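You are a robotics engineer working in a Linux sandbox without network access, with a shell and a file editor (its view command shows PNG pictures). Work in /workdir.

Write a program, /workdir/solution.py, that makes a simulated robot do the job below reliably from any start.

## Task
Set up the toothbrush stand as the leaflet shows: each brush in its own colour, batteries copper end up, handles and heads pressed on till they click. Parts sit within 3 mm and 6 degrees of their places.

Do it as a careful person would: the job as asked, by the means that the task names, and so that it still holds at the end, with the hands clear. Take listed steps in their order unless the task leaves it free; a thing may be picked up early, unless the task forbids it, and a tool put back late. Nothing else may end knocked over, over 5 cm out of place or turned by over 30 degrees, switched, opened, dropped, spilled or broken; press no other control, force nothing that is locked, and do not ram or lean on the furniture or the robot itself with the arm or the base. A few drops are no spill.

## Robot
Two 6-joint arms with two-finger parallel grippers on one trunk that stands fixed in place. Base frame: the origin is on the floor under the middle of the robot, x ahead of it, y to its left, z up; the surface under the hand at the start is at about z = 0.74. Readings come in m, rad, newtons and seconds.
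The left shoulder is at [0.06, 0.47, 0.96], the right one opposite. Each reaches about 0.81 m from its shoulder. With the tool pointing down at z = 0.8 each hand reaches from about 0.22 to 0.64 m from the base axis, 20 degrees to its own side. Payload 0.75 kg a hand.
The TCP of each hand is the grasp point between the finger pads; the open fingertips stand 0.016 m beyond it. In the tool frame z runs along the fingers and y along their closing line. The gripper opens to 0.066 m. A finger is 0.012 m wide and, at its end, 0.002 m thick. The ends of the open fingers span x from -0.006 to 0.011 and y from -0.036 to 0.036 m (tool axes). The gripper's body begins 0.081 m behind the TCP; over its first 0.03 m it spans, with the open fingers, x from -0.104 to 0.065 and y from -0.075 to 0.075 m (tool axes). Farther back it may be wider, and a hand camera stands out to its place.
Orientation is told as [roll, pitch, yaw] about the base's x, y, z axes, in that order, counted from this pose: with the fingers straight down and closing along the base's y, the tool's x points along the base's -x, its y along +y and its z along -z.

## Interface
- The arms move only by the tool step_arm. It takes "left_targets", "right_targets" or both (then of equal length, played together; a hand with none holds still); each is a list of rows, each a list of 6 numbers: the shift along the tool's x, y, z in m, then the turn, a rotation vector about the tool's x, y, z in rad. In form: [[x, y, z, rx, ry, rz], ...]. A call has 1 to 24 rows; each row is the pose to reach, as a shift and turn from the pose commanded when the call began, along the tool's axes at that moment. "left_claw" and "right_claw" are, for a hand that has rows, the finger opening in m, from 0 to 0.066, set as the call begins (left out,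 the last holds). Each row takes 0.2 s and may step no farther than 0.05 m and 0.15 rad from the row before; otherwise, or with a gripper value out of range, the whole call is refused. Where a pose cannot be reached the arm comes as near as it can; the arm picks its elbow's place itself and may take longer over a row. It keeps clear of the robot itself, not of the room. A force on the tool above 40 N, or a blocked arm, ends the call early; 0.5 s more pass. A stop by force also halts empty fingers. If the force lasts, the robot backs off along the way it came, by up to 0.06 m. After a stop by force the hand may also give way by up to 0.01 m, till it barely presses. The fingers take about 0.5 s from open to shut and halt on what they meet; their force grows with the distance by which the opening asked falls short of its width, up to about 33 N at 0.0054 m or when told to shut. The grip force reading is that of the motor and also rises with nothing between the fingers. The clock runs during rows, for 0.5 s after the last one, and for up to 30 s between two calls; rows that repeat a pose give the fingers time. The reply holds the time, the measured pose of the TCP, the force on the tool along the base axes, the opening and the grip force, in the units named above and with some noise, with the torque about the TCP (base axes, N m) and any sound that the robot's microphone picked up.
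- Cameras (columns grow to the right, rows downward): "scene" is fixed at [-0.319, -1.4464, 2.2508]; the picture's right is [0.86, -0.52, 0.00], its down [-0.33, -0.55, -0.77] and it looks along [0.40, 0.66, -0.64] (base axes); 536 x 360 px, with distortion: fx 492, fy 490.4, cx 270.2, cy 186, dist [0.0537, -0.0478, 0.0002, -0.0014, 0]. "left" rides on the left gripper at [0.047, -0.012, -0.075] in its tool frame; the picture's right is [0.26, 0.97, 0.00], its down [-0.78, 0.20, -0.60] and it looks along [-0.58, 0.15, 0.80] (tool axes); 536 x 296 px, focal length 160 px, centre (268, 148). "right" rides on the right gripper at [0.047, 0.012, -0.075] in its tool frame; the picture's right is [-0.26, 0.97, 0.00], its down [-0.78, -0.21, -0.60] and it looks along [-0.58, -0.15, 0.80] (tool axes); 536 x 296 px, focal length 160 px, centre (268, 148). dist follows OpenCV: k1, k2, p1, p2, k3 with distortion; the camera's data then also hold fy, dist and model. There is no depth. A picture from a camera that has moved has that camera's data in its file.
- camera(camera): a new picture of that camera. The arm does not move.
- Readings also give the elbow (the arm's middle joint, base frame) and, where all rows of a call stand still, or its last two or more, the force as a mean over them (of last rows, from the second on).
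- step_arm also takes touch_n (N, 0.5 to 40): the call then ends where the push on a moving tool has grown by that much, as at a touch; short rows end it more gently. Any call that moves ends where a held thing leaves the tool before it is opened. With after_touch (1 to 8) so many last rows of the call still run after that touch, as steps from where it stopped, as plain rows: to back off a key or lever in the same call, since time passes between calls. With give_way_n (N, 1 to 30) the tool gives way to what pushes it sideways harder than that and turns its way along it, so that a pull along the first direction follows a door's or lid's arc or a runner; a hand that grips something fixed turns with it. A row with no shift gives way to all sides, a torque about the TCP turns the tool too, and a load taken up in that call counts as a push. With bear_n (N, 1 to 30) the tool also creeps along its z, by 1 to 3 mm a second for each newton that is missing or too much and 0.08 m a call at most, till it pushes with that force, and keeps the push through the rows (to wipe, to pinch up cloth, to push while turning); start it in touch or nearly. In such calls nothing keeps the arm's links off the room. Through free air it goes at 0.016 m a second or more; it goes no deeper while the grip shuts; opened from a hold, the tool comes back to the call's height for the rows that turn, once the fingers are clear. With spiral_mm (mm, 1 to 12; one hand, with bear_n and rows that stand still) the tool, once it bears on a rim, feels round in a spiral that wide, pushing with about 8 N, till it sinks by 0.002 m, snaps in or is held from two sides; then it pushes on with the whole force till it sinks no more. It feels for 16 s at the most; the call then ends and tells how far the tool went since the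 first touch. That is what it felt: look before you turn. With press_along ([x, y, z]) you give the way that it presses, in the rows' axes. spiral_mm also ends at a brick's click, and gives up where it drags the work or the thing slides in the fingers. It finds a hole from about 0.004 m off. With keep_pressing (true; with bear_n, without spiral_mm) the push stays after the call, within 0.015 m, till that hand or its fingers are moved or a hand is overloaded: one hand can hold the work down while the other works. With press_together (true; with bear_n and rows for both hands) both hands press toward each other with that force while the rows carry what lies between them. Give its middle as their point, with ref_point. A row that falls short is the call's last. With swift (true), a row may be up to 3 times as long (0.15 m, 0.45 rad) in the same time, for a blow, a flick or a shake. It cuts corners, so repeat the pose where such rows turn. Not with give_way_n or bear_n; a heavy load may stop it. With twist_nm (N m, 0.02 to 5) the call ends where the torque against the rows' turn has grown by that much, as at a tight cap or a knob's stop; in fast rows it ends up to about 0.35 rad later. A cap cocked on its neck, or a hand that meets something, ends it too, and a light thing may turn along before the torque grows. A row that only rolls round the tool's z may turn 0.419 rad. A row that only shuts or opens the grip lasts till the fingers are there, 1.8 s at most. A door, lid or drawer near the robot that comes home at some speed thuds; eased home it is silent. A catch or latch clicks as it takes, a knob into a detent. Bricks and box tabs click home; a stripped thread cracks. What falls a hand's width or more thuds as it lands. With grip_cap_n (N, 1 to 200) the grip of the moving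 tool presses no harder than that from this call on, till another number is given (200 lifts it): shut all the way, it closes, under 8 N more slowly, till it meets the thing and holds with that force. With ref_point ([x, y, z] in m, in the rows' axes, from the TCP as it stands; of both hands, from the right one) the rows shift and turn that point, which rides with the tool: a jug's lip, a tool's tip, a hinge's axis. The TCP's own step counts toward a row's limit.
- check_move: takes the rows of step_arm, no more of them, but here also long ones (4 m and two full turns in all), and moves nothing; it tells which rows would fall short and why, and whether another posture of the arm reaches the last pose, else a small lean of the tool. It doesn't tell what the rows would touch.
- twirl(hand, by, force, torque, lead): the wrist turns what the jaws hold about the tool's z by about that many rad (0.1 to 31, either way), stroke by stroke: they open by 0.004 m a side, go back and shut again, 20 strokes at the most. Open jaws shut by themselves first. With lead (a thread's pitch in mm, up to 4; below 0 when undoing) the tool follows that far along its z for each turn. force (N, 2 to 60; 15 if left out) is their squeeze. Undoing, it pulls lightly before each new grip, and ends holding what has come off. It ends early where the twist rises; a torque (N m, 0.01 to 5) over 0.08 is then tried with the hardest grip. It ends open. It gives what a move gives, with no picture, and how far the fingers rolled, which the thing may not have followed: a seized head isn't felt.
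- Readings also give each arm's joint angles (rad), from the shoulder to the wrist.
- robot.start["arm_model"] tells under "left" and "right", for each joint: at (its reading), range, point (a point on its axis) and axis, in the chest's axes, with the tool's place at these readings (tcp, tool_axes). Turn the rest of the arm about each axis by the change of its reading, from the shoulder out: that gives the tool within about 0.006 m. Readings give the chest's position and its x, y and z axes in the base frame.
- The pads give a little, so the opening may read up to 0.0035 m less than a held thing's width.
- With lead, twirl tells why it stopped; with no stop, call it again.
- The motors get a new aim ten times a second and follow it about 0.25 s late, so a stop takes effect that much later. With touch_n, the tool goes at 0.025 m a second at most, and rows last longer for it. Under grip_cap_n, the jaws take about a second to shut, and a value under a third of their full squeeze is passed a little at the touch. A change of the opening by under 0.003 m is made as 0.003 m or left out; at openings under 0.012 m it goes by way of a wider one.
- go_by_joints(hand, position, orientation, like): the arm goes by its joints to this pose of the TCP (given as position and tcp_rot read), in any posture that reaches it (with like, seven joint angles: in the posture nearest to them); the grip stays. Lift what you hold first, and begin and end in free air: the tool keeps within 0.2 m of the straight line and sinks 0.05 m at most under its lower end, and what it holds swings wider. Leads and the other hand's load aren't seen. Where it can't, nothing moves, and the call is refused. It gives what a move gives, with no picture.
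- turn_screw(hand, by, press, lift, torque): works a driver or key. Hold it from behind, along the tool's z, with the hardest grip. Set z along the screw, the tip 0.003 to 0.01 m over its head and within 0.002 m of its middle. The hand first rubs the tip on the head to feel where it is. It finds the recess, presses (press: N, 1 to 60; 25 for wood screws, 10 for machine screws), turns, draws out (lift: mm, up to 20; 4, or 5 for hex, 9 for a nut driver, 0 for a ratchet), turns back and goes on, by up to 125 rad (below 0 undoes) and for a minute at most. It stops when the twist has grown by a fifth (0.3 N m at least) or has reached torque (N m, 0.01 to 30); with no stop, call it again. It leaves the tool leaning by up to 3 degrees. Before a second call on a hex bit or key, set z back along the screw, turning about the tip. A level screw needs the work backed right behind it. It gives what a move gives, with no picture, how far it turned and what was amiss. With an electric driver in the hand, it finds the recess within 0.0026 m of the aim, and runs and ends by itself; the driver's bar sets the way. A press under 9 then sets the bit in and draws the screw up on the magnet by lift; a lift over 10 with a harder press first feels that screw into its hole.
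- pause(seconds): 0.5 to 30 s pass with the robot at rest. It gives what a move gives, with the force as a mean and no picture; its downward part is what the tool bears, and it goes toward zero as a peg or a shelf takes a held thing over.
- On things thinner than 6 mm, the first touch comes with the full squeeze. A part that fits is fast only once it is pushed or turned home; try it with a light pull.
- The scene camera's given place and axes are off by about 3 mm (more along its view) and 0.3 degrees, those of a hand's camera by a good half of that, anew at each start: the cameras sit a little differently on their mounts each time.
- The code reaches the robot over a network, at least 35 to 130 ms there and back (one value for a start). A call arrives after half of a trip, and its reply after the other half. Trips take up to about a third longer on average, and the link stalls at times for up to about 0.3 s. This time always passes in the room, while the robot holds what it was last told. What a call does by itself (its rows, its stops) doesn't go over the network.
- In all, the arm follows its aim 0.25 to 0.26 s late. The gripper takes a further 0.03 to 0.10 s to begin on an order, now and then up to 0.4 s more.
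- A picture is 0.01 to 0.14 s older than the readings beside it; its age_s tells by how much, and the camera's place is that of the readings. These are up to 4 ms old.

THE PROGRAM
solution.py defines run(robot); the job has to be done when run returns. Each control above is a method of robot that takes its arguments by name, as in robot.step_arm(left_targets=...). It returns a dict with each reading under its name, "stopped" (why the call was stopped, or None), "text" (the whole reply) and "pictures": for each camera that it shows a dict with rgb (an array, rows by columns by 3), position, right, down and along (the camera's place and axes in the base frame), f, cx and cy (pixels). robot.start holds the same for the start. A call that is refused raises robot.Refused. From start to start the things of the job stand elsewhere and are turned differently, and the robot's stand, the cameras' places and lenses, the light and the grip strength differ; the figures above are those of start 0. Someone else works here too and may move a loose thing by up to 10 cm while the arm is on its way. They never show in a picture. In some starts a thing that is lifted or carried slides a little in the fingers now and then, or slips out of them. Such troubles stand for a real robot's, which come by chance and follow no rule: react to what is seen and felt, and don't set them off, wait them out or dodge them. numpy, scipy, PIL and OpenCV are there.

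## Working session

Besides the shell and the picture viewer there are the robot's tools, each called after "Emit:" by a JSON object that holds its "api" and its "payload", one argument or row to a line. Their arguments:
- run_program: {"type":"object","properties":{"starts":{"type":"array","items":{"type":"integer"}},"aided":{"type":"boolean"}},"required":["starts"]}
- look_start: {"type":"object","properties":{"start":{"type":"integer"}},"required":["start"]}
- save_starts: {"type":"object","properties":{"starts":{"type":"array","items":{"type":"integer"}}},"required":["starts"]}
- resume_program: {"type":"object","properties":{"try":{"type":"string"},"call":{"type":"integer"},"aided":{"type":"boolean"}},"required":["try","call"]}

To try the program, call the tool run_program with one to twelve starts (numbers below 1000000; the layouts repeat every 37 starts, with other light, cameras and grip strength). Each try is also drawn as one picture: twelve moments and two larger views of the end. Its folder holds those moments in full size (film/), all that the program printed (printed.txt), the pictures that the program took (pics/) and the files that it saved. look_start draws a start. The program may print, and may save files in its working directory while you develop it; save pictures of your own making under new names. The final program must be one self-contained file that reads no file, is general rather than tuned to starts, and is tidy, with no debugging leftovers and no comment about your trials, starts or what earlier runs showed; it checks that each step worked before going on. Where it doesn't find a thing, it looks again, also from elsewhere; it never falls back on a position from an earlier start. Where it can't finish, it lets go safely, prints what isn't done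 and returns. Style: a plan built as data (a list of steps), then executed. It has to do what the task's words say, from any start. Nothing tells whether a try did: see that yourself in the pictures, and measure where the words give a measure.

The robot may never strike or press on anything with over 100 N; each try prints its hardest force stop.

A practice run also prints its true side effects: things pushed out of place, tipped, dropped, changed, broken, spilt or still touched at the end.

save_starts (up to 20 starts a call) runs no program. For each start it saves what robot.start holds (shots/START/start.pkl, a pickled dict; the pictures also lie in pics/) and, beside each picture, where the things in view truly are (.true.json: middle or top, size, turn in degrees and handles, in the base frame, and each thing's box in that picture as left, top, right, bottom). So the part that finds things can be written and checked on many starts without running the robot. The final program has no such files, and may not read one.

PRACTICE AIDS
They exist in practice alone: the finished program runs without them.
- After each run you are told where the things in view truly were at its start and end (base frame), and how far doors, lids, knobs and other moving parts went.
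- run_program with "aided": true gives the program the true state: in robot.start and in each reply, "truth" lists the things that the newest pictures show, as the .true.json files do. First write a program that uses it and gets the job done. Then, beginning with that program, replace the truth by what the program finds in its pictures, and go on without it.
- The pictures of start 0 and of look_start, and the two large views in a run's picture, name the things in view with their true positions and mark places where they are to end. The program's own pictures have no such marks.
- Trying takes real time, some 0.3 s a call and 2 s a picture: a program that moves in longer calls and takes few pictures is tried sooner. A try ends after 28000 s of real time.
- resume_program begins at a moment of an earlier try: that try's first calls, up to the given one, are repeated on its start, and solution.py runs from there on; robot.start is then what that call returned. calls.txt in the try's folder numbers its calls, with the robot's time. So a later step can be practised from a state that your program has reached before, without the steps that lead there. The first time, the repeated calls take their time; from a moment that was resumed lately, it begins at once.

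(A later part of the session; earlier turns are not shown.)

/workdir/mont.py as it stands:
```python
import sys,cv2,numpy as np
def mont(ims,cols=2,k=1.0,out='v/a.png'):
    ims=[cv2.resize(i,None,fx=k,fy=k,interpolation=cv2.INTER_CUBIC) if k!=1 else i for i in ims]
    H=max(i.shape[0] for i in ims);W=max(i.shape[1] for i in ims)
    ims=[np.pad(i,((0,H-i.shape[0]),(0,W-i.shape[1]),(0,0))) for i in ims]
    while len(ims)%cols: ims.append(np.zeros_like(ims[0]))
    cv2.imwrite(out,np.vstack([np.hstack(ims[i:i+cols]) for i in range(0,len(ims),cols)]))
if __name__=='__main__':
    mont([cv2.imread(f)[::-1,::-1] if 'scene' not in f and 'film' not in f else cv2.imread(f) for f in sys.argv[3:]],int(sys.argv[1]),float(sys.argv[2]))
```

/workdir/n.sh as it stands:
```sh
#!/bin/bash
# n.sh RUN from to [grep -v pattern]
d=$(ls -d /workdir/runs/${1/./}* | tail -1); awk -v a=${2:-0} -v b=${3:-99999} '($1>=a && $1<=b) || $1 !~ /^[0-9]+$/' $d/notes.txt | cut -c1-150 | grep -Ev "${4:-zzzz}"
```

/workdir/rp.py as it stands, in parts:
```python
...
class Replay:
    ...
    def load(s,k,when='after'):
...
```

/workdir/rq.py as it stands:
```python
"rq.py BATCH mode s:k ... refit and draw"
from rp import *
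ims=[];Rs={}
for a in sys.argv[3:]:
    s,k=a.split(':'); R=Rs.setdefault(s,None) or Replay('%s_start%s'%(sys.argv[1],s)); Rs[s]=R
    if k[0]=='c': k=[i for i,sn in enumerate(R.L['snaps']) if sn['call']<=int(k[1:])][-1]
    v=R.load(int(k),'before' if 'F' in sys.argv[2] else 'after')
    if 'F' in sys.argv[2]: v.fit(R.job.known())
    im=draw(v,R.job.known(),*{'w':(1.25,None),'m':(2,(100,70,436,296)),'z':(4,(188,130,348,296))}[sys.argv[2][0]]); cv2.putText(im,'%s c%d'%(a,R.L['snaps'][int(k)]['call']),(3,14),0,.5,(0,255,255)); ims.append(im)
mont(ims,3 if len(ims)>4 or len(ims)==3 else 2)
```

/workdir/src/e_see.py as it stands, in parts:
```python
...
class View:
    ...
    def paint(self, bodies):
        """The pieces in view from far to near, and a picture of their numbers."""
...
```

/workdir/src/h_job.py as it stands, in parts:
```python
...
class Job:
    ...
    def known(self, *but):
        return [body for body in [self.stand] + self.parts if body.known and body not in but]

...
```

Emit:
{"api": "run_program", "payload": {
  "starts": [0,1,2,3,4,5,6,7],
  "aided": true
}}

```text
start 0: the program ran to its end; ended at 164 s after 90 calls; force stops 0; side effects: none; picture: runs/027_start0/film.png
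truly, at the start (base frame, m): toothbrush stand middle [0.559, 0.062, 0.755], turned -107.0 degrees; sand timer middle [0.728, 0.313, 0.79], turned -92.0 degrees; mint toothpaste tube middle [0.64, -0.28, 0.81], turned -90.0 degrees; rinsing beaker middle [0.732, 0.428, 0.788], turned -92.0 degrees; battery cup middle [0.619, 0.346, 0.769], turned -92.0 degrees; battery cup middle [0.624, 0.474, 0.769], turned -92.0 degrees; battery cup middle [0.616, 0.282, 0.769], turned -92.0 degrees; toothbrush battery middle [0.529, 0.349, 0.773], turned -92.0 degrees; battery cup middle [0.621, 0.41, 0.769], turned -92.0 degrees; toothbrush battery middle [0.526, 0.285, 0.773], turned -92.0 degrees; brush handle middle [0.535, -0.248, 0.8], turned -90.0 degrees; brush head middle [0.428, -0.376, 0.785], turned -90.0 degrees; brush handle middle [0.535, -0.376, 0.8], turned -90.0 degrees; brush head middle [0.428, -0.312, 0.785], turned -90.0 degrees; brush handle middle [0.535, -0.184, 0.8], turned -90.0 degrees; brush head middle [0.428, -0.248, 0.785], turned -90.0 degrees
truly, at the end (base frame, m): toothbrush stand middle [0.318, 0.045, 0.755], turned -78.0 degrees; sand timer middle [0.728, 0.313, 0.79], turned -92.0 degrees; mint toothpaste tube middle [0.64, -0.28, 0.81], turned -90.0 degrees; rinsing beaker middle [0.539, 0.2, 0.766], turned -104.0 degrees; battery cup middle [0.619, 0.346, 0.769], turned -92.0 degrees; battery cup middle [0.624, 0.474, 0.769], turned -92.0 degrees; battery cup middle [0.616, 0.282, 0.769], turned -92.0 degrees; toothbrush battery middle [0.529, 0.349, 0.773], turned -92.0 degrees; battery cup middle [0.621, 0.41, 0.769], turned -92.0 degrees; toothbrush battery middle [0.526, 0.285, 0.773], turned -92.0 degrees; brush handle middle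 [0.535, -0.248, 0.8], turned -90.0 degrees; brush head middle [0.428, -0.376, 0.785], turned -90.0 degrees; brush handle middle [0.535, -0.376, 0.8], turned -90.0 degrees; brush head middle [0.428, -0.312, 0.785], turned -90.0 degrees; brush handle middle [0.535, -0.184, 0.8], turned -90.0 degrees; brush head middle [0.428, -0.248, 0.785], turned -90.0 degrees
Trouble in fit beaker None - the beaker slipped from the fingers
Trouble in fit beaker None - the beaker lies where the hand can't take it
Trouble in fit beaker None - the beaker lies where the hand can't take it
Trouble in fit beaker None - the beaker lies where the hand can't take it
Trouble in fit beaker None - the beaker lies where the hand can't take it
Trouble in fit beaker None - the beaker lies where the hand can't take it
Not done: fit beaker; fit timer; fit tube; fit cup yellow; fit cup green; fit cup pink; fit cup blue; fit battery yellow; fit battery green; fit battery pink; fit battery blue; drag right; fit handle blue; fit handle pink; fit handle green; fit handle yellow; fit head blue; fit head pink; fit head green; fit head yellow; park right; park left

start 1: the program ran to its end; ended at 361 s after 198 calls; force stops 0; side effects: none; picture: runs/027_start1/film.png
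truly, at the start (base frame, m): toothbrush stand middle [0.607, 0.042, 0.755], turned -89.0 degrees; sand timer middle [0.761, 0.383, 0.79], turned -70.0 degrees; mint toothpaste tube middle [0.637, -0.272, 0.81], turned -89.0 degrees; rinsing beaker middle [0.721, 0.491, 0.788], turned -70.0 degrees; battery cup middle [0.648, 0.372, 0.769], turned -70.0 degrees; toothbrush battery middle [0.519, 0.461, 0.773], turned -70.0 degrees; battery cup middle [0.604, 0.492, 0.769], turned -70.0 degrees; toothbrush battery middle [0.541, 0.401, 0.773], turned -70.0 degrees; battery cup middle [0.67, 0.312, 0.769], turned -70.0 degrees; toothbrush battery middle [0.563, 0.341, 0.773], turned -70.0 degrees; battery cup middle [0.626, 0.432, 0.769], turned -70.0 degrees; toothbrush battery middle [0.585, 0.281, 0.773], turned -70.0 degrees; brush handle middle [0.531, -0.242, 0.8], turned -89.0 degrees; brush handle middle [0.533, -0.37, 0.8], turned -89.0 degrees; brush handle middle [0.531, -0.178, 0.8], turned -89.0 degrees; brush head middle [0.424, -0.243, 0.785], turned -89.0 degrees
truly, at the end (base frame, m): toothbrush stand middle [0.334, 0.039, 0.755], turned -84.0 degrees; sand timer middle [0.355, 0.132, 0.798], turned -49.0 degrees; mint toothpaste tube middle [0.505, -0.041, 0.803], turned -102.0 degrees; rinsing beaker middle [0.373, -0.044, 0.796], turned -94.0 degrees; battery cup middle [0.648, 0.372, 0.769], turned -70.0 degrees; toothbrush battery middle [0.519, 0.461, 0.773], turned -70.0 degrees; battery cup middle [0.604, 0.492, 0.769], turned -70.0 degrees; toothbrush battery middle [0.541, 0.401, 0.773], turned -70.0 degrees; battery cup middle [0.67, 0.312, 0.769], turned -70.0 degrees; toothbrush battery middle [0.563, 0.341, 0.773], turned -70.0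 degrees; battery cup middle [0.626, 0.432, 0.769], turned -70.0 degrees; toothbrush battery middle [0.585, 0.281, 0.773], turned -70.0 degrees; brush handle middle [0.53, -0.242, 0.8], turned -89.0 degrees; brush head middle [0.425, -0.371, 0.785], turned -89.0 degrees; brush handle middle [0.532, -0.37, 0.8], turned -89.0 degrees; brush head middle [0.424, -0.307, 0.785], turned -89.0 degrees
Trouble in fit tube None - the tube slipped from the fingers
Trouble in fit tube None - the tube is not where it was
Trouble in fit tube None - the tube is not where it was
Trouble in fit tube None - the tube is not to be seen
Trouble in fit tube None - the tube is not where it was
Trouble in fit tube None - the tube is not where it was
Not done: fit tube; fit cup yellow; fit cup green; fit cup pink; fit cup blue; fit battery yellow; fit battery green; fit battery pink; fit battery blue; drag right; fit handle blue; fit handle pink; fit handle green; fit handle yellow; fit head blue; fit head pink; fit head green; fit head yellow; park right; park left

start 2: the program ran to its end; ended at 206 s after 119 calls; force stops 0; side effects: none; picture: runs/027_start2/film.png
truly, at the start (base frame, m): toothbrush stand middle [0.536, 0.069, 0.755], turned -78.0 degrees; sand timer middle [0.712, 0.315, 0.79], turned -98.0 degrees; mint toothpaste tube middle [0.64, -0.28, 0.81], turned -90.0 degrees; rinsing beaker middle [0.727, 0.429, 0.788], turned -98.0 degrees; battery cup middle [0.607, 0.357, 0.769], turned -98.0 degrees; toothbrush battery middle [0.535, 0.496, 0.773], turned -98.0 degrees; battery cup middle [0.624, 0.484, 0.769], turned -98.0 degrees; toothbrush battery middle [0.526, 0.433, 0.773], turned -98.0 degrees; battery cup middle [0.598,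 0.294, 0.769], turned -98.0 degrees; toothbrush battery middle [0.518, 0.369, 0.773], turned -98.0 degrees; battery cup middle [0.615, 0.421, 0.769], turned -98.0 degrees; toothbrush battery middle [0.509, 0.306, 0.773], turned -98.0 degrees; brush handle middle [0.535, -0.248, 0.8], turned -90.0 degrees; brush head middle [0.428, -0.376, 0.785], turned -90.0 degrees; brush handle middle [0.535, -0.376, 0.8], turned -90.0 degrees; brush head middle [0.428, -0.312, 0.785], turned -90.0 degrees
truly, at the end (base frame, m): toothbrush stand middle [0.331, 0.043, 0.755], turned -84.0 degrees; sand timer middle [0.605, 0.194, 0.755], turned -41.0 degrees; mint toothpaste tube middle [0.64, -0.28, 0.81], turned -90.0 degrees; rinsing beaker middle [0.371, -0.041, 0.796], turned -121.0 degrees; battery cup middle [0.607, 0.357, 0.769], turned -98.0 degrees; toothbrush battery middle [0.535, 0.496, 0.773], turned -98.0 degrees; battery cup middle [0.624, 0.484, 0.769], turned -98.0 degrees; toothbrush battery middle [0.526, 0.433, 0.773], turned -98.0 degrees; battery cup middle [0.598, 0.294, 0.769], turned -98.0 degrees; toothbrush battery middle [0.518, 0.369, 0.773], turned -98.0 degrees; battery cup middle [0.615, 0.421, 0.769], turned -98.0 degrees; toothbrush battery middle [0.509, 0.306, 0.773], turned -98.0 degrees; brush handle middle [0.535, -0.248, 0.8], turned -90.0 degrees; brush head middle [0.428, -0.376, 0.785], turned -90.0 degrees; brush handle middle [0.535, -0.376, 0.8], turned -90.0 degrees; brush head middle [0.428, -0.312, 0.785], turned -90.0 degrees
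Trouble in fit timer None - the timer slipped from the fingers
Trouble in fit timer None - the timer lies where the hand can't take it
Trouble in fit timer None - the timer lies where the hand can't take it
Trouble in fit timer None - the timer lies where the hand can't take it
Trouble in fit timer None - the timer lies where the hand can't take it
Trouble in fit timer None - the timer lies where the hand can't take it
Not done: fit timer; fit tube; fit cup yellow; fit cup green; fit cup pink; fit cup blue; fit battery yellow; fit battery green; fit battery pink; fit battery blue; drag right; fit handle blue; fit handle pink; fit handle green; fit handle yellow; fit head blue; fit head pink; fit head green; fit head yellow; park right; park left

start 3: the program ran to its end; ended at 248 s after 140 calls; force stops 0; side effects: none; picture: runs/027_start3/film.png
truly, at the start (base frame, m): toothbrush stand middle [0.587, 0.05, 0.755], turned -80.0 degrees; sand timer middle [0.742, 0.313, 0.79], turned -100.0 degrees; mint toothpaste tube middle [0.64, -0.28, 0.81], turned -90.0 degrees; rinsing beaker middle [0.761, 0.426, 0.788], turned -100.0 degrees; battery cup middle [0.638, 0.359, 0.769], turned -100.0 degrees; toothbrush battery middle [0.571, 0.5, 0.773], turned -100.0 degrees; battery cup middle [0.659, 0.485, 0.769], turned -100.0 degrees; toothbrush battery middle [0.56, 0.437, 0.773], turned -100.0 degrees; battery cup middle [0.627, 0.296, 0.769], turned -100.0 degrees; toothbrush battery middle [0.549, 0.374, 0.773], turned -100.0 degrees; battery cup middle [0.649, 0.422, 0.769], turned -100.0 degrees; toothbrush battery middle [0.538, 0.311, 0.773], turned -100.0 degrees; brush handle middle [0.535, -0.248, 0.8], turned -90.0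 degrees; brush head middle [0.428, -0.376, 0.785], turned -90.0 degrees; brush handle middle [0.535, -0.376, 0.8], turned -90.0 degrees; brush head middle [0.428, -0.312, 0.785], turned -90.0 degrees
truly, at the end (base frame, m): toothbrush stand middle [0.327, 0.043, 0.755], turned -86.0 degrees; sand timer middle [0.356, 0.135, 0.781], turned -77.0 degrees; mint toothpaste tube middle [0.64, -0.28, 0.81], turned -90.0 degrees; rinsing beaker middle [0.362, -0.043, 0.796], turned -110.0 degrees; battery cup middle [0.638, 0.359, 0.769], turned -100.0 degrees; toothbrush battery middle [0.571, 0.5, 0.773], turned -100.0 degrees; battery cup middle [0.659, 0.485, 0.769], turned -100.0 degrees; toothbrush battery middle [0.56, 0.437, 0.773], turned -100.0 degrees; battery cup middle [0.627, 0.296, 0.769], turned -100.0 degrees; toothbrush battery middle [0.549, 0.374, 0.773], turned -100.0 degrees; battery cup middle [0.649, 0.422, 0.769], turned -100.0 degrees; toothbrush battery middle [0.538, 0.311, 0.773], turned -100.0 degrees; brush handle middle [0.535, -0.248, 0.8], turned -90.0 degrees; brush head middle [0.428, -0.376, 0.785], turned -90.0 degrees; brush handle middle [0.535, -0.376, 0.8], turned -90.0 degrees; brush head middle [0.428, -0.312, 0.785], turned -90.0 degrees
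Trouble in fit timer None - the timer is not in its place
Trouble in fit timer None - the timer lies where the hand can't take it
Trouble in fit timer None - the timer lies where the hand can't take it
Trouble in fit timer None - the timer lies where the hand can't take it
Trouble in fit timer None - the timer lies where the hand can't take it
Trouble in fit timer None - the timer lies where the hand can't take it
Not done: fit timer; fit tube; fit cup yellow; fit cup green; fit cup pink; fit cup blue; fit battery yellow; fit battery green; fit battery pink; fit battery blue; drag right; fit handle blue; fit handle pink; fit handle green; fit handle yellow; fit head blue; fit head pink; fit head green; fit head yellow; park right; park left

start 4: the program ran to its end; ended at 293 s after 173 calls; force stops 0; side effects: none; picture: runs/027_start4/film.png
truly, at the start (base frame, m): toothbrush stand middle [0.562, 0.061, 0.755], turned -80.0 degrees; sand timer middle [0.766, 0.356, 0.79], turned -89.0 degrees; mint toothpaste tube middle [0.64, -0.28, 0.81], turned -90.0 degrees; rinsing beaker middle [0.763, 0.471, 0.788], turned -89.0 degrees; battery cup middle [0.655, 0.381, 0.769], turned -89.0 degrees; battery cup middle [0.652, 0.509, 0.769], turned -89.0 degrees; toothbrush battery middle [0.563, 0.442, 0.773], turned -89.0 degrees; battery cup middle [0.656, 0.317, 0.769], turned -89.0 degrees; toothbrush battery middle [0.565, 0.379, 0.773], turned -89.0 degrees; battery cup middle [0.653, 0.445, 0.769], turned -89.0 degrees; toothbrush battery middle [0.567, 0.315, 0.773], turned -89.0 degrees; brush handle middle [0.535, -0.248, 0.8], turned -90.0 degrees; brush head middle [0.428, -0.376, 0.785], turned -90.0 degrees; brush handle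 middle [0.535, -0.376, 0.8], turned -90.0 degrees; brush head middle [0.428, -0.312, 0.785], turned -90.0 degrees; brush handle middle [0.535, -0.184, 0.8], turned -90.0 degrees
truly, at the end (base frame, m): toothbrush stand middle [0.319, 0.043, 0.755], turned -80.0 degrees; sand timer middle [0.334, 0.138, 0.798], turned -48.0 degrees; mint toothpaste tube middle [0.349, 0.054, 0.818], turned -80.0 degrees; rinsing beaker middle [0.364, -0.038, 0.796], turned -108.0 degrees; battery cup middle [0.655, 0.381, 0.769], turned -89.0 degrees; battery cup middle [0.652, 0.509, 0.769], turned -89.0 degrees; toothbrush battery middle [0.563, 0.442, 0.773], turned -89.0 degrees; battery cup middle [0.656, 0.317, 0.769], turned -89.0 degrees; battery cup middle [0.432, 0.064, 0.753], turned -98.0 degrees; brush handle middle [0.535, -0.248, 0.8], turned -90.0 degrees; brush head middle [0.428, -0.376, 0.785], turned -90.0 degrees; brush handle middle [0.535, -0.376, 0.8], turned -90.0 degrees; brush head middle [0.428, -0.312, 0.785], turned -90.0 degrees; brush handle middle [0.535, -0.184, 0.8], turned -90.0 degrees; brush head middle [0.428, -0.248, 0.785], turned -90.0 degrees; brush handle middle [0.535, -0.312, 0.8], turned -90.0 degrees
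truly, parts that move: radiator bleed key turns from 0 (shut) to 90 (open) degrees: -0 at the start, -0 to -0 on the way, -0 at the end
Trouble in fit cup yellow - the yellow cup slipped from the fingers
Trouble in fit cup yellow - the yellow cup lies where the hand can't take it
Trouble in fit cup yellow - the yellow cup lies where the hand can't take it
Trouble in fit cup yellow - the yellow cup lies where the hand can't take it
Trouble in fit cup yellow - the yellow cup lies where the hand can't take it
Trouble in fit cup yellow - the yellow cup lies where the hand can't take it
Not done: fit cup yellow; fit cup green; fit cup pink; fit cup blue; fit battery yellow; fit battery green; fit battery pink; fit battery blue; drag right; fit handle blue; fit handle pink; fit handle green; fit handle yellow; fit head blue; fit head pink; fit head green; fit head yellow; park right; park left

start 5: the program ran to its end; ended at 511 s after 309 calls; force stops 0; side effects: none; picture: runs/027_start5/film.png
truly, at the start (base frame, m): toothbrush stand middle [0.574, 0.048, 0.755], turned -95.0 degrees; sand timer middle [0.757, 0.33, 0.79], turned -89.0 degrees; mint toothpaste tube middle [0.64, -0.28, 0.81], turned -90.0 degrees; rinsing beaker middle [0.756, 0.445, 0.788], turned -89.0 degrees; battery cup middle [0.647, 0.357, 0.769], turned -89.0 degrees; toothbrush battery middle [0.555, 0.484, 0.773], turned -89.0 degrees; battery cup middle [0.645, 0.485, 0.769], turned -89.0 degrees; toothbrush battery middle [0.556, 0.42, 0.773], turned -89.0 degrees; battery cup middle [0.647, 0.293, 0.769], turned -89.0 degrees; toothbrush battery middle [0.557, 0.356, 0.773], turned -89.0 degrees; battery cup middle [0.646, 0.421, 0.769], turned -89.0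 degrees; toothbrush battery middle [0.557, 0.292, 0.773], turned -89.0 degrees; brush handle middle [0.535, -0.248, 0.8], turned -90.0 degrees; brush head middle [0.428, -0.376, 0.785], turned -90.0 degrees; brush handle middle [0.535, -0.376, 0.8], turned -90.0 degrees; brush head middle [0.428, -0.312, 0.785], turned -90.0 degrees
truly, at the end (base frame, m): toothbrush stand middle [0.33, 0.041, 0.755], turned -85.0 degrees; sand timer middle [0.353, 0.133, 0.798], turned -54.0 degrees; mint toothpaste tube middle [0.302, 0.043, 0.773], turned -69.0 degrees; rinsing beaker middle [0.368, -0.045, 0.796], turned -89.0 degrees; battery cup middle [0.647, 0.357, 0.769], turned -89.0 degrees; toothbrush battery middle [0.555, 0.484, 0.773], turned -89.0 degrees; battery cup middle [0.645, 0.485, 0.769], turned -89.0 degrees; toothbrush battery middle [0.556, 0.42, 0.773], turned -89.0 degrees; battery cup middle [0.647, 0.293, 0.769], turned -89.0 degrees; toothbrush battery middle [0.557, 0.356, 0.773], turned -89.0 degrees; battery cup middle [0.646, 0.421, 0.769], turned -89.0 degrees; toothbrush battery middle [0.557, 0.292, 0.773], turned -89.0 degrees; brush handle middle [0.534, -0.248, 0.8], turned -90.0 degrees; brush head middle [0.427, -0.376, 0.785], turned -90.0 degrees; brush handle middle [0.534, -0.376, 0.8], turned -90.0 degrees; brush head middle [0.427, -0.312, 0.785], turned -90.0 degrees
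Trouble in fit beaker None - the beaker does not go in
Trouble in fit tube None - the tube slipped from the fingers
Trouble in fit tube None - the tube lies where the hand can't take it
Trouble in fit tube None - the tube lies where the hand can't take it
Trouble in fit tube None - the tube lies where the hand can't take it
Trouble in fit tube None - the tube lies where the hand can't take it
Trouble in fit tube None - the tube lies where the hand can't take it
Not done: fit tube; fit cup yellow; fit cup green; fit cup pink; fit cup blue; fit battery yellow; fit battery green; fit battery pink; fit battery blue; drag right; fit handle blue; fit handle pink; fit handle green; fit handle yellow; fit head blue; fit head pink; fit head green; fit head yellow; park right; park left

start 6: the program ran to its end; ended at 184 s after 105 calls; force stops 0; side effects: none; picture: runs/027_start6/film.png
truly, at the start (base frame, m): toothbrush stand middle [0.559, 0.034, 0.755], turned -86.0 degrees; sand timer middle [0.757, 0.388, 0.79], turned -69.0 degrees; mint toothpaste tube middle [0.64, -0.28, 0.81], turned -90.0 degrees; rinsing beaker middle [0.716, 0.496, 0.788], turned -69.0 degrees; battery cup middle [0.644, 0.375, 0.769], turned -69.0 degrees; toothbrush battery middle [0.515, 0.462, 0.773], turned -69.0 degrees; battery cup middle [0.599, 0.495, 0.769], turned -69.0 degrees; toothbrush battery middle [0.537, 0.403, 0.773], turned -69.0 degrees; battery cup middle [0.667, 0.315, 0.769], turned -69.0 degrees; toothbrush battery middle [0.56, 0.343, 0.773], turned -69.0 degrees; battery cup middle [0.622, 0.435, 0.769], turned -69.0 degrees; toothbrush battery middle [0.583, 0.283, 0.773], turned -69.0 degrees; brush handle middle [0.535, -0.248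, 0.8], turned -90.0 degrees; brush head middle [0.428, -0.376, 0.785], turned -90.0 degrees; brush handle middle [0.535, -0.376, 0.8], turned -90.0 degrees; brush head middle [0.428, -0.312, 0.785], turned -90.0 degrees
truly, at the end (base frame, m): toothbrush stand middle [0.332, 0.033, 0.755], turned -89.0 degrees; sand timer middle [0.526, 0.191, 0.755], turned -79.0 degrees; mint toothpaste tube middle [0.64, -0.28, 0.81], turned -90.0 degrees; rinsing beaker middle [0.363, -0.054, 0.796], turned -99.0 degrees; battery cup middle [0.644, 0.375, 0.769], turned -69.0 degrees; toothbrush battery middle [0.515, 0.462, 0.773], turned -69.0 degrees; battery cup middle [0.599, 0.495, 0.769], turned -69.0 degrees; toothbrush battery middle [0.537, 0.403, 0.773], turned -69.0 degrees; battery cup middle [0.667, 0.315, 0.769], turned -69.0 degrees; toothbrush battery middle [0.56, 0.343, 0.773], turned -69.0 degrees; battery cup middle [0.622, 0.435, 0.769], turned -69.0 degrees; toothbrush battery middle [0.583, 0.283, 0.773], turned -69.0 degrees; brush handle middle [0.535, -0.248, 0.8], turned -90.0 degrees; brush head middle [0.428, -0.376, 0.785], turned -90.0 degrees; brush handle middle [0.535, -0.376, 0.8], turned -90.0 degrees; brush head middle [0.428, -0.312, 0.785], turned -90.0 degrees
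Trouble in fit timer None - the timer slipped from the fingers
Trouble in fit timer None - the timer lies where the hand can't take it
Trouble in fit timer None - the timer lies where the hand can't take it
Trouble in fit timer None - the timer lies where the hand can't take it
Trouble in fit timer None - the timer lies where the hand can't take it
Trouble in fit timer None - the timer lies where the hand can't take it
Not done: fit timer; fit tube; fit cup yellow; fit cup green; fit cup pink; fit cup blue; fit battery yellow; fit battery green; fit battery pink; fit battery blue; drag right; fit handle blue; fit handle pink; fit handle green; fit handle yellow; fit head blue; fit head pink; fit head green; fit head yellow; park right; park left

start 7: the program ran to its end; ended at 488 s after 316 calls; force stops 0; side effects: none; picture: runs/027_start7/film.png
truly, at the start (base frame, m): toothbrush stand middle [0.593, 0.044, 0.755], turned -99.0 degrees; sand timer middle [0.75, 0.381, 0.79], turned -71.0 degrees; mint toothpaste tube middle [0.64, -0.28, 0.81], turned -90.0 degrees; rinsing beaker middle [0.713, 0.49, 0.788], turned -71.0 degrees; battery cup middle [0.637, 0.373, 0.769], turned -71.0 degrees; toothbrush battery middle [0.511, 0.466, 0.773], turned -71.0 degrees; battery cup middle [0.596, 0.494, 0.769], turned -71.0 degrees; toothbrush battery middle [0.531, 0.405, 0.773], turned -71.0 degrees; battery cup middle [0.657, 0.312, 0.769], turned -71.0 degrees; toothbrush battery middle [0.551, 0.344, 0.773], turned -71.0 degrees; battery cup middle [0.616, 0.434, 0.769], turned -71.0 degrees; toothbrush battery middle [0.572, 0.284, 0.773], turned -71.0 degrees; brush handle middle [0.535, -0.248, 0.8], turned -90.0 degrees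; brush head middle [0.428, -0.376, 0.785], turned -90.0 degrees; brush handle middle [0.535, -0.376, 0.8], turned -90.0 degrees; brush head middle [0.428, -0.312, 0.785], turned -90.0 degrees
truly, at the end (base frame, m): toothbrush stand middle [0.321, 0.041, 0.755], turned -82.0 degrees; sand timer middle [0.339, 0.135, 0.798], turned -133.0 degrees; mint toothpaste tube middle [0.351, 0.051, 0.818], turned -81.0 degrees; rinsing beaker middle [0.364, -0.042, 0.796], turned -108.0 degrees; battery cup middle [0.269, 0.133, 0.777], turned -63.0 degrees; toothbrush battery middle [0.511, 0.466, 0.773], turned -71.0 degrees; battery cup middle [0.278, 0.068, 0.777], turned -92.0 degrees; toothbrush battery middle [0.531, 0.405, 0.773], turned -71.0 degrees; battery cup middle [0.287, 0.004, 0.777], turned -81.0 degrees; toothbrush battery middle [0.551, 0.344, 0.773], turned -71.0 degrees; battery cup middle [0.297, -0.06, 0.777], turned -108.0 degrees; toothbrush battery middle [0.591, 0.286, 0.763], turned -73.0 degrees; brush handle middle [0.534, -0.248, 0.8], turned -90.0 degrees; brush head middle [0.427, -0.376, 0.785], turned -90.0 degrees; brush handle middle [0.534, -0.376, 0.8], turned -90.0 degrees; brush head middle [0.427, -0.312, 0.785], turned -90.0 degrees
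Trouble in fit timer None - the timer slipped from the fingers
Trouble in fit battery yellow - the battery slipped from the fingers
Trouble in fit battery yellow - the battery lies where the hand can't take it
Trouble in fit battery yellow - the battery lies where the hand can't take it
Trouble in fit battery yellow - the battery lies where the hand can't take it
Trouble in fit battery yellow - the battery lies where the hand can't take it
Trouble in fit battery yellow - the battery lies where the hand can't take it
Not done: fit battery yellow; fit battery green; fit battery pink; fit battery blue; drag right; fit handle blue; fit handle pink; fit handle green; fit handle yellow; fit head blue; fit head pink; fit head green; fit head yellow; park right; park left
```

```bash
cd /workdir && for s in 0 1 2 3 4 5 6 7; do echo "== $s"; grep -E "forced|located|stand up|TROUBLE|Error" runs/027_start$s/notes.txt | grep -v "lies where" | uniq -f1 | cut -c1-140 | head -14; done; python3 - <<'E'
import glob,cv2
from mont import mont
mont([cv2.imread(sorted(glob.glob('runs/027_start%d/film/*'%s))[-1])[40:380,130:500] for s in range(8)],4,1.3)
E
```

```text
== 0
78 TEXT forced drop beaker 0.5 [0.624, 0.177, 0.869]
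82 TROUBLE the beaker slipped from the fingers
88 located beaker [0.33, 0.33, 0.627, 0.611] [0.483, 0.206, 0.768] [0.94, -0.342, 0.0]
88 stand up beaker [inf]
== 1
137 TEXT forced drop tube 0.6 [0.505, -0.058, 0.831]
139 TROUBLE the tube slipped from the fingers
143 located tube [0.335, 0.292, 0.275, 0.27] [0.503, -0.04, 0.74] [0.0, 0.0, 1.0]
145 located tube [0.355, 0.319, 0.277, 0.277] [0.503, -0.04, 0.74] [0.0, 0.0, 1.0]
147 located tube [0.401, 0.327, 0.288, 0.265] [0.503, -0.04, 0.74] [0.0, 0.0, 1.0]
149 TROUBLE the tube is not where it was
153 located tube [0.344, 0.284, 0.284, 0.266] [0.503, -0.04, 0.74] [0.0, 0.0, 1.0]
155 located tube [0.342, 0.293, 0.245, 0.244] [0.503, -0.04, 0.74] [0.0, 0.0, 1.0]
157 located tube [0.402, 0.313, 0.289, 0.254] [0.503, -0.04, 0.74] [0.0, 0.0, 1.0]
159 TROUBLE the tube is not where it was
163 located tube [0.319, 0.266, 0.267, 0.254] [0.5, -0.046, 0.74] [0.0, 0.0, 1.0]
165 located tube [0.32, 0.284, 0.245, 0.232] [0.503, -0.04, 0.74] [0.0, 0.0, 1.0]
167 located tube [0.377, 0.298, 0.264, 0.248] [0.503, -0.04, 0.74] [0.0, 0.0, 1.0]
169 located tube [0.396, 0.307, 0.31, 0.285] [0.503, -0.04, 0.74] [0.0, 0.0, 1.0]
== 2
111 TEXT forced drop timer 0.35 [0.645, 0.243, 0.799]
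113 TROUBLE the timer slipped from the fingers
117 located timer [0.158, 0.206, 0.832, 0.832] [0.573, 0.162, 0.763] [0.643, 0.766, 0.0]
117 stand up timer [inf]
== 3
74 TEXT forced drop beaker 0.0 [0.757, 0.433, 0.766]
104 TEXT forced drop timer 0.0 [0.741, 0.319, 0.773]
134 TROUBLE the timer is not in its place
138 located timer [0.326, 0.312, 0.484, 0.609] [0.321, 0.127, 0.763] [0.985, 0.174, 0.0]
138 stand up timer [inf]
== 4
74 TEXT forced drop beaker 0.0 [0.76, 0.467, 0.771]
165 TEXT forced drop yellow cup 0.6 [0.479, 0.056, 0.863]
167 TROUBLE the yellow cup slipped from the fingers
171 located yellow cup [0.551, 0.507, 0.622, 0.57] [0.448, 0.068, 0.752] [-0.985, -0.174, 0.0]
171 stand up yellow cup [inf]
== 5
90 TEXT forced drop beaker 0.0 [0.757, 0.449, 0.77]
172 TROUBLE the beaker does not go in
242 TEXT forced drop tube 0.0 [0.635, -0.28, 0.772]
301 TROUBLE the tube slipped from the fingers
307 located tube [0.332, 0.387, 0.384, 0.475] [0.356, 0.07, 0.762] [-0.94, -0.342, 0.0]
307 stand up tube [inf]
== 6
65 TEXT forced drop beaker 0.0 [0.707, 0.5, 0.77]
97 TEXT forced drop timer 0.5 [0.599, 0.207, 0.827]
99 TROUBLE the timer slipped from the fingers
103 located timer [0.212, 0.188, 0.833, 0.832] [0.477, 0.187, 0.755] [0.985, 0.174, 0.0]
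103 stand up timer [inf]
== 7
107 TEXT forced drop timer 0.5 [0.587, 0.209, 0.819]
109 TROUBLE the timer slipped from the fingers
113 located timer [0.28, 0.253, 0.833, 0.833] [0.447, 0.184, 0.755] [0.985, 0.174, 0.0]
113 stand up timer [5.1, 1.0, 0.3]
306 TEXT forced drop battery 0.0 [0.568, 0.289, 0.776]
308 TROUBLE the battery slipped from the fingers
314 located battery [0.229, 0.22, 0.478, 0.518] [0.564, 0.283, 0.755] [0.94, 0.342, 0.0]
314 stand up battery [inf]
```

View /workdir/v/a.png

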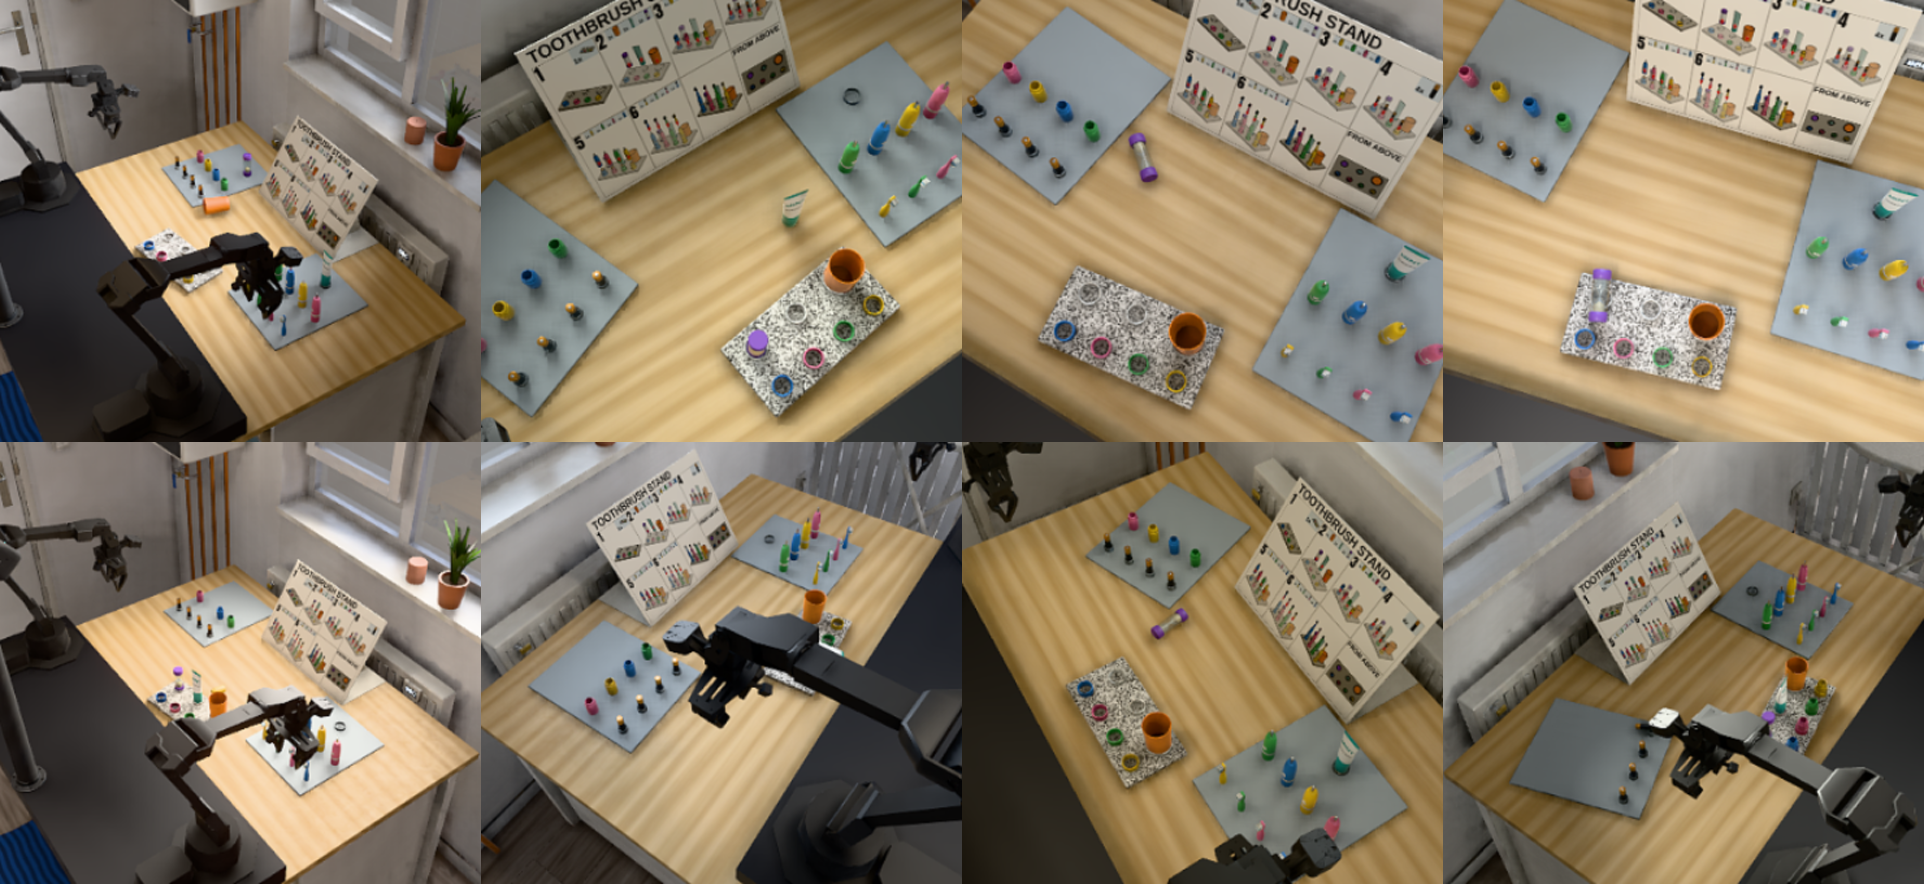

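```bash
cd /workdir && grep -h "found tube" runs/025*/notes.txt | cut -d' ' -f4 | tr '\n' ' '; echo; ./n.sh 027_start1 140 160 | cut -c1-110; python3 rq.py 027 m 1:c143 1:c147 1:c149 1:c159
```

```text
0.57 0.63 0.53 0.63 0.6 0.64 0.6 0.64 0.6 0.59 0.61 0.62 
143 located tube [0.335, 0.292, 0.275, 0.27] [0.503, -0.04, 0.74] [0.0, 0.0, 1.0]
145 located tube [0.355, 0.319, 0.277, 0.277] [0.503, -0.04, 0.74] [0.0, 0.0, 1.0]
147 located tube [0.401, 0.327, 0.288, 0.265] [0.503, -0.04, 0.74] [0.0, 0.0, 1.0]
147    snap 59 poor: tube 0.36/100
147 grip tube [4.3, 15.0, 15.0, 20.0]
149    snap 60 poor: tube 0.14/120
149 expect tube 0.142 0.231
149 TROUBLE the tube is not where it was
153 located tube [0.344, 0.284, 0.284, 0.266] [0.503, -0.04, 0.74] [0.0, 0.0, 1.0]
155 located tube [0.342, 0.293, 0.245, 0.244] [0.503, -0.04, 0.74] [0.0, 0.0, 1.0]
157 located tube [0.402, 0.313, 0.289, 0.254] [0.503, -0.04, 0.74] [0.0, 0.0, 1.0]
157    snap 65 poor: tube 0.37/100
157 grip tube [4.3, 15.0, 15.0, 20.0]
159    snap 66 poor: tube 0.14/121
159 expect tube 0.144 0.254
159 TROUBLE the tube is not where it was
```

View /workdir/v/a.png

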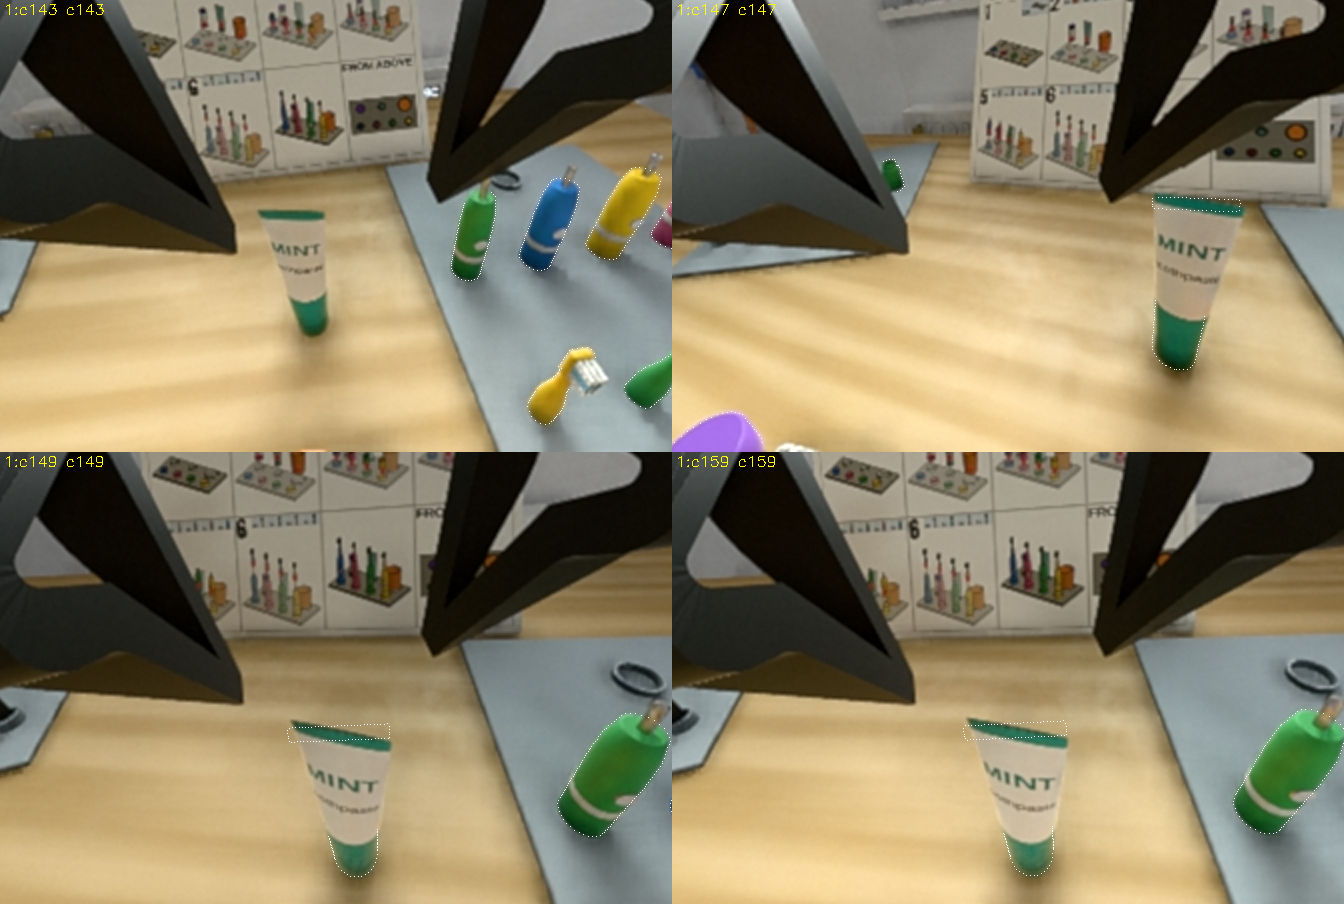

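```bash
cd /workdir && cat > z4.py <<'E'
from rp import *
def hues(R,c,name,col):
    k=[i for i,sn in enumerate(R.L['snaps']) if sn['call']<=c][-1]; v=R.load(k); b=[p for p in R.job.parts if p.name==name][0]
    layers,numbers,colours=v.paint(R.job.known()); m=np.zeros(numbers.shape,'u1')
    for i,l in enumerate(layers):
        if l[0] is b and colours[i]==col: m|=numbers==i
    m=cv2.erode(m,np.ones((3,3)))>0
    return np.percentile(v.hsv[m][:,0],[5,25,50,75,95]).round() if m.any() else None, v.arm.gain.round(2)
R=Replay('027_start1')
for c in 147,149,159: print(hues(R,c,'tube','teal'),hues(R,c,'green handle','green'))
for s in (29,52,53,57,64,65,66,67,68,69,70,71):
    R=Replay('025_start%d'%s); c=[int(n.split()[0]) for n in R.L['notes'] if 'expect tube' in n][0]
    print(s,hues(R,c,'tube','teal'),hues(R,c,'green handle','green')[0])
E
python3 z4.py
```

```text
(array([ 67., 136., 154., 159., 170.]), array([0.98, 0.98, 1.05])) (array([ 64., 111., 120., 130., 137.]), array([0.98, 0.98, 1.05]))
(array([ 36.,  57., 120., 150., 161.]), array([0.98, 0.98, 1.05])) (array([ 74., 106., 117., 130., 138.]), array([0.98, 0.98, 1.05]))
(array([ 37.,  58., 121., 151., 161.]), array([0.98, 0.98, 1.05])) (array([ 76., 107., 120., 129., 137.]), array([0.98, 0.98, 1.05]))
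29 (array([157., 170., 173., 174., 175.]), array([0.97, 0.99, 1.04])) None
52 (array([171., 177., 178., 180., 182.]), array([0.94, 1.  , 1.07])) None
53 (array([162., 172., 176., 178., 181.]), array([0.91, 1.  , 1.11])) None
57 (array([167., 174., 177., 178., 181.]), array([0.95, 0.99, 1.06])) None
64 (array([168., 176., 177., 178., 181.]), array([0.94, 1.01, 1.05])) None
65 (array([164., 173., 176., 177., 180.]), array([0.97, 0.99, 1.04])) None
66 (array([169., 176., 178., 179., 181.]), array([0.95, 0.98, 1.08])) None
67 (array([169., 176., 178., 179., 181.]), array([0.92, 0.99, 1.11])) None
68 (array([169., 175., 178., 179., 182.]), array([0.96, 0.99, 1.06])) None
69 (array([171., 178., 179., 180., 184.]), array([0.98, 1.  , 1.02])) None
70 (array([165., 173., 175., 176., 178.]), array([0.96, 0.99, 1.06])) None
71 (array([173., 177., 178., 179., 181.]), array([0.97, 1.01, 1.03])) None
```

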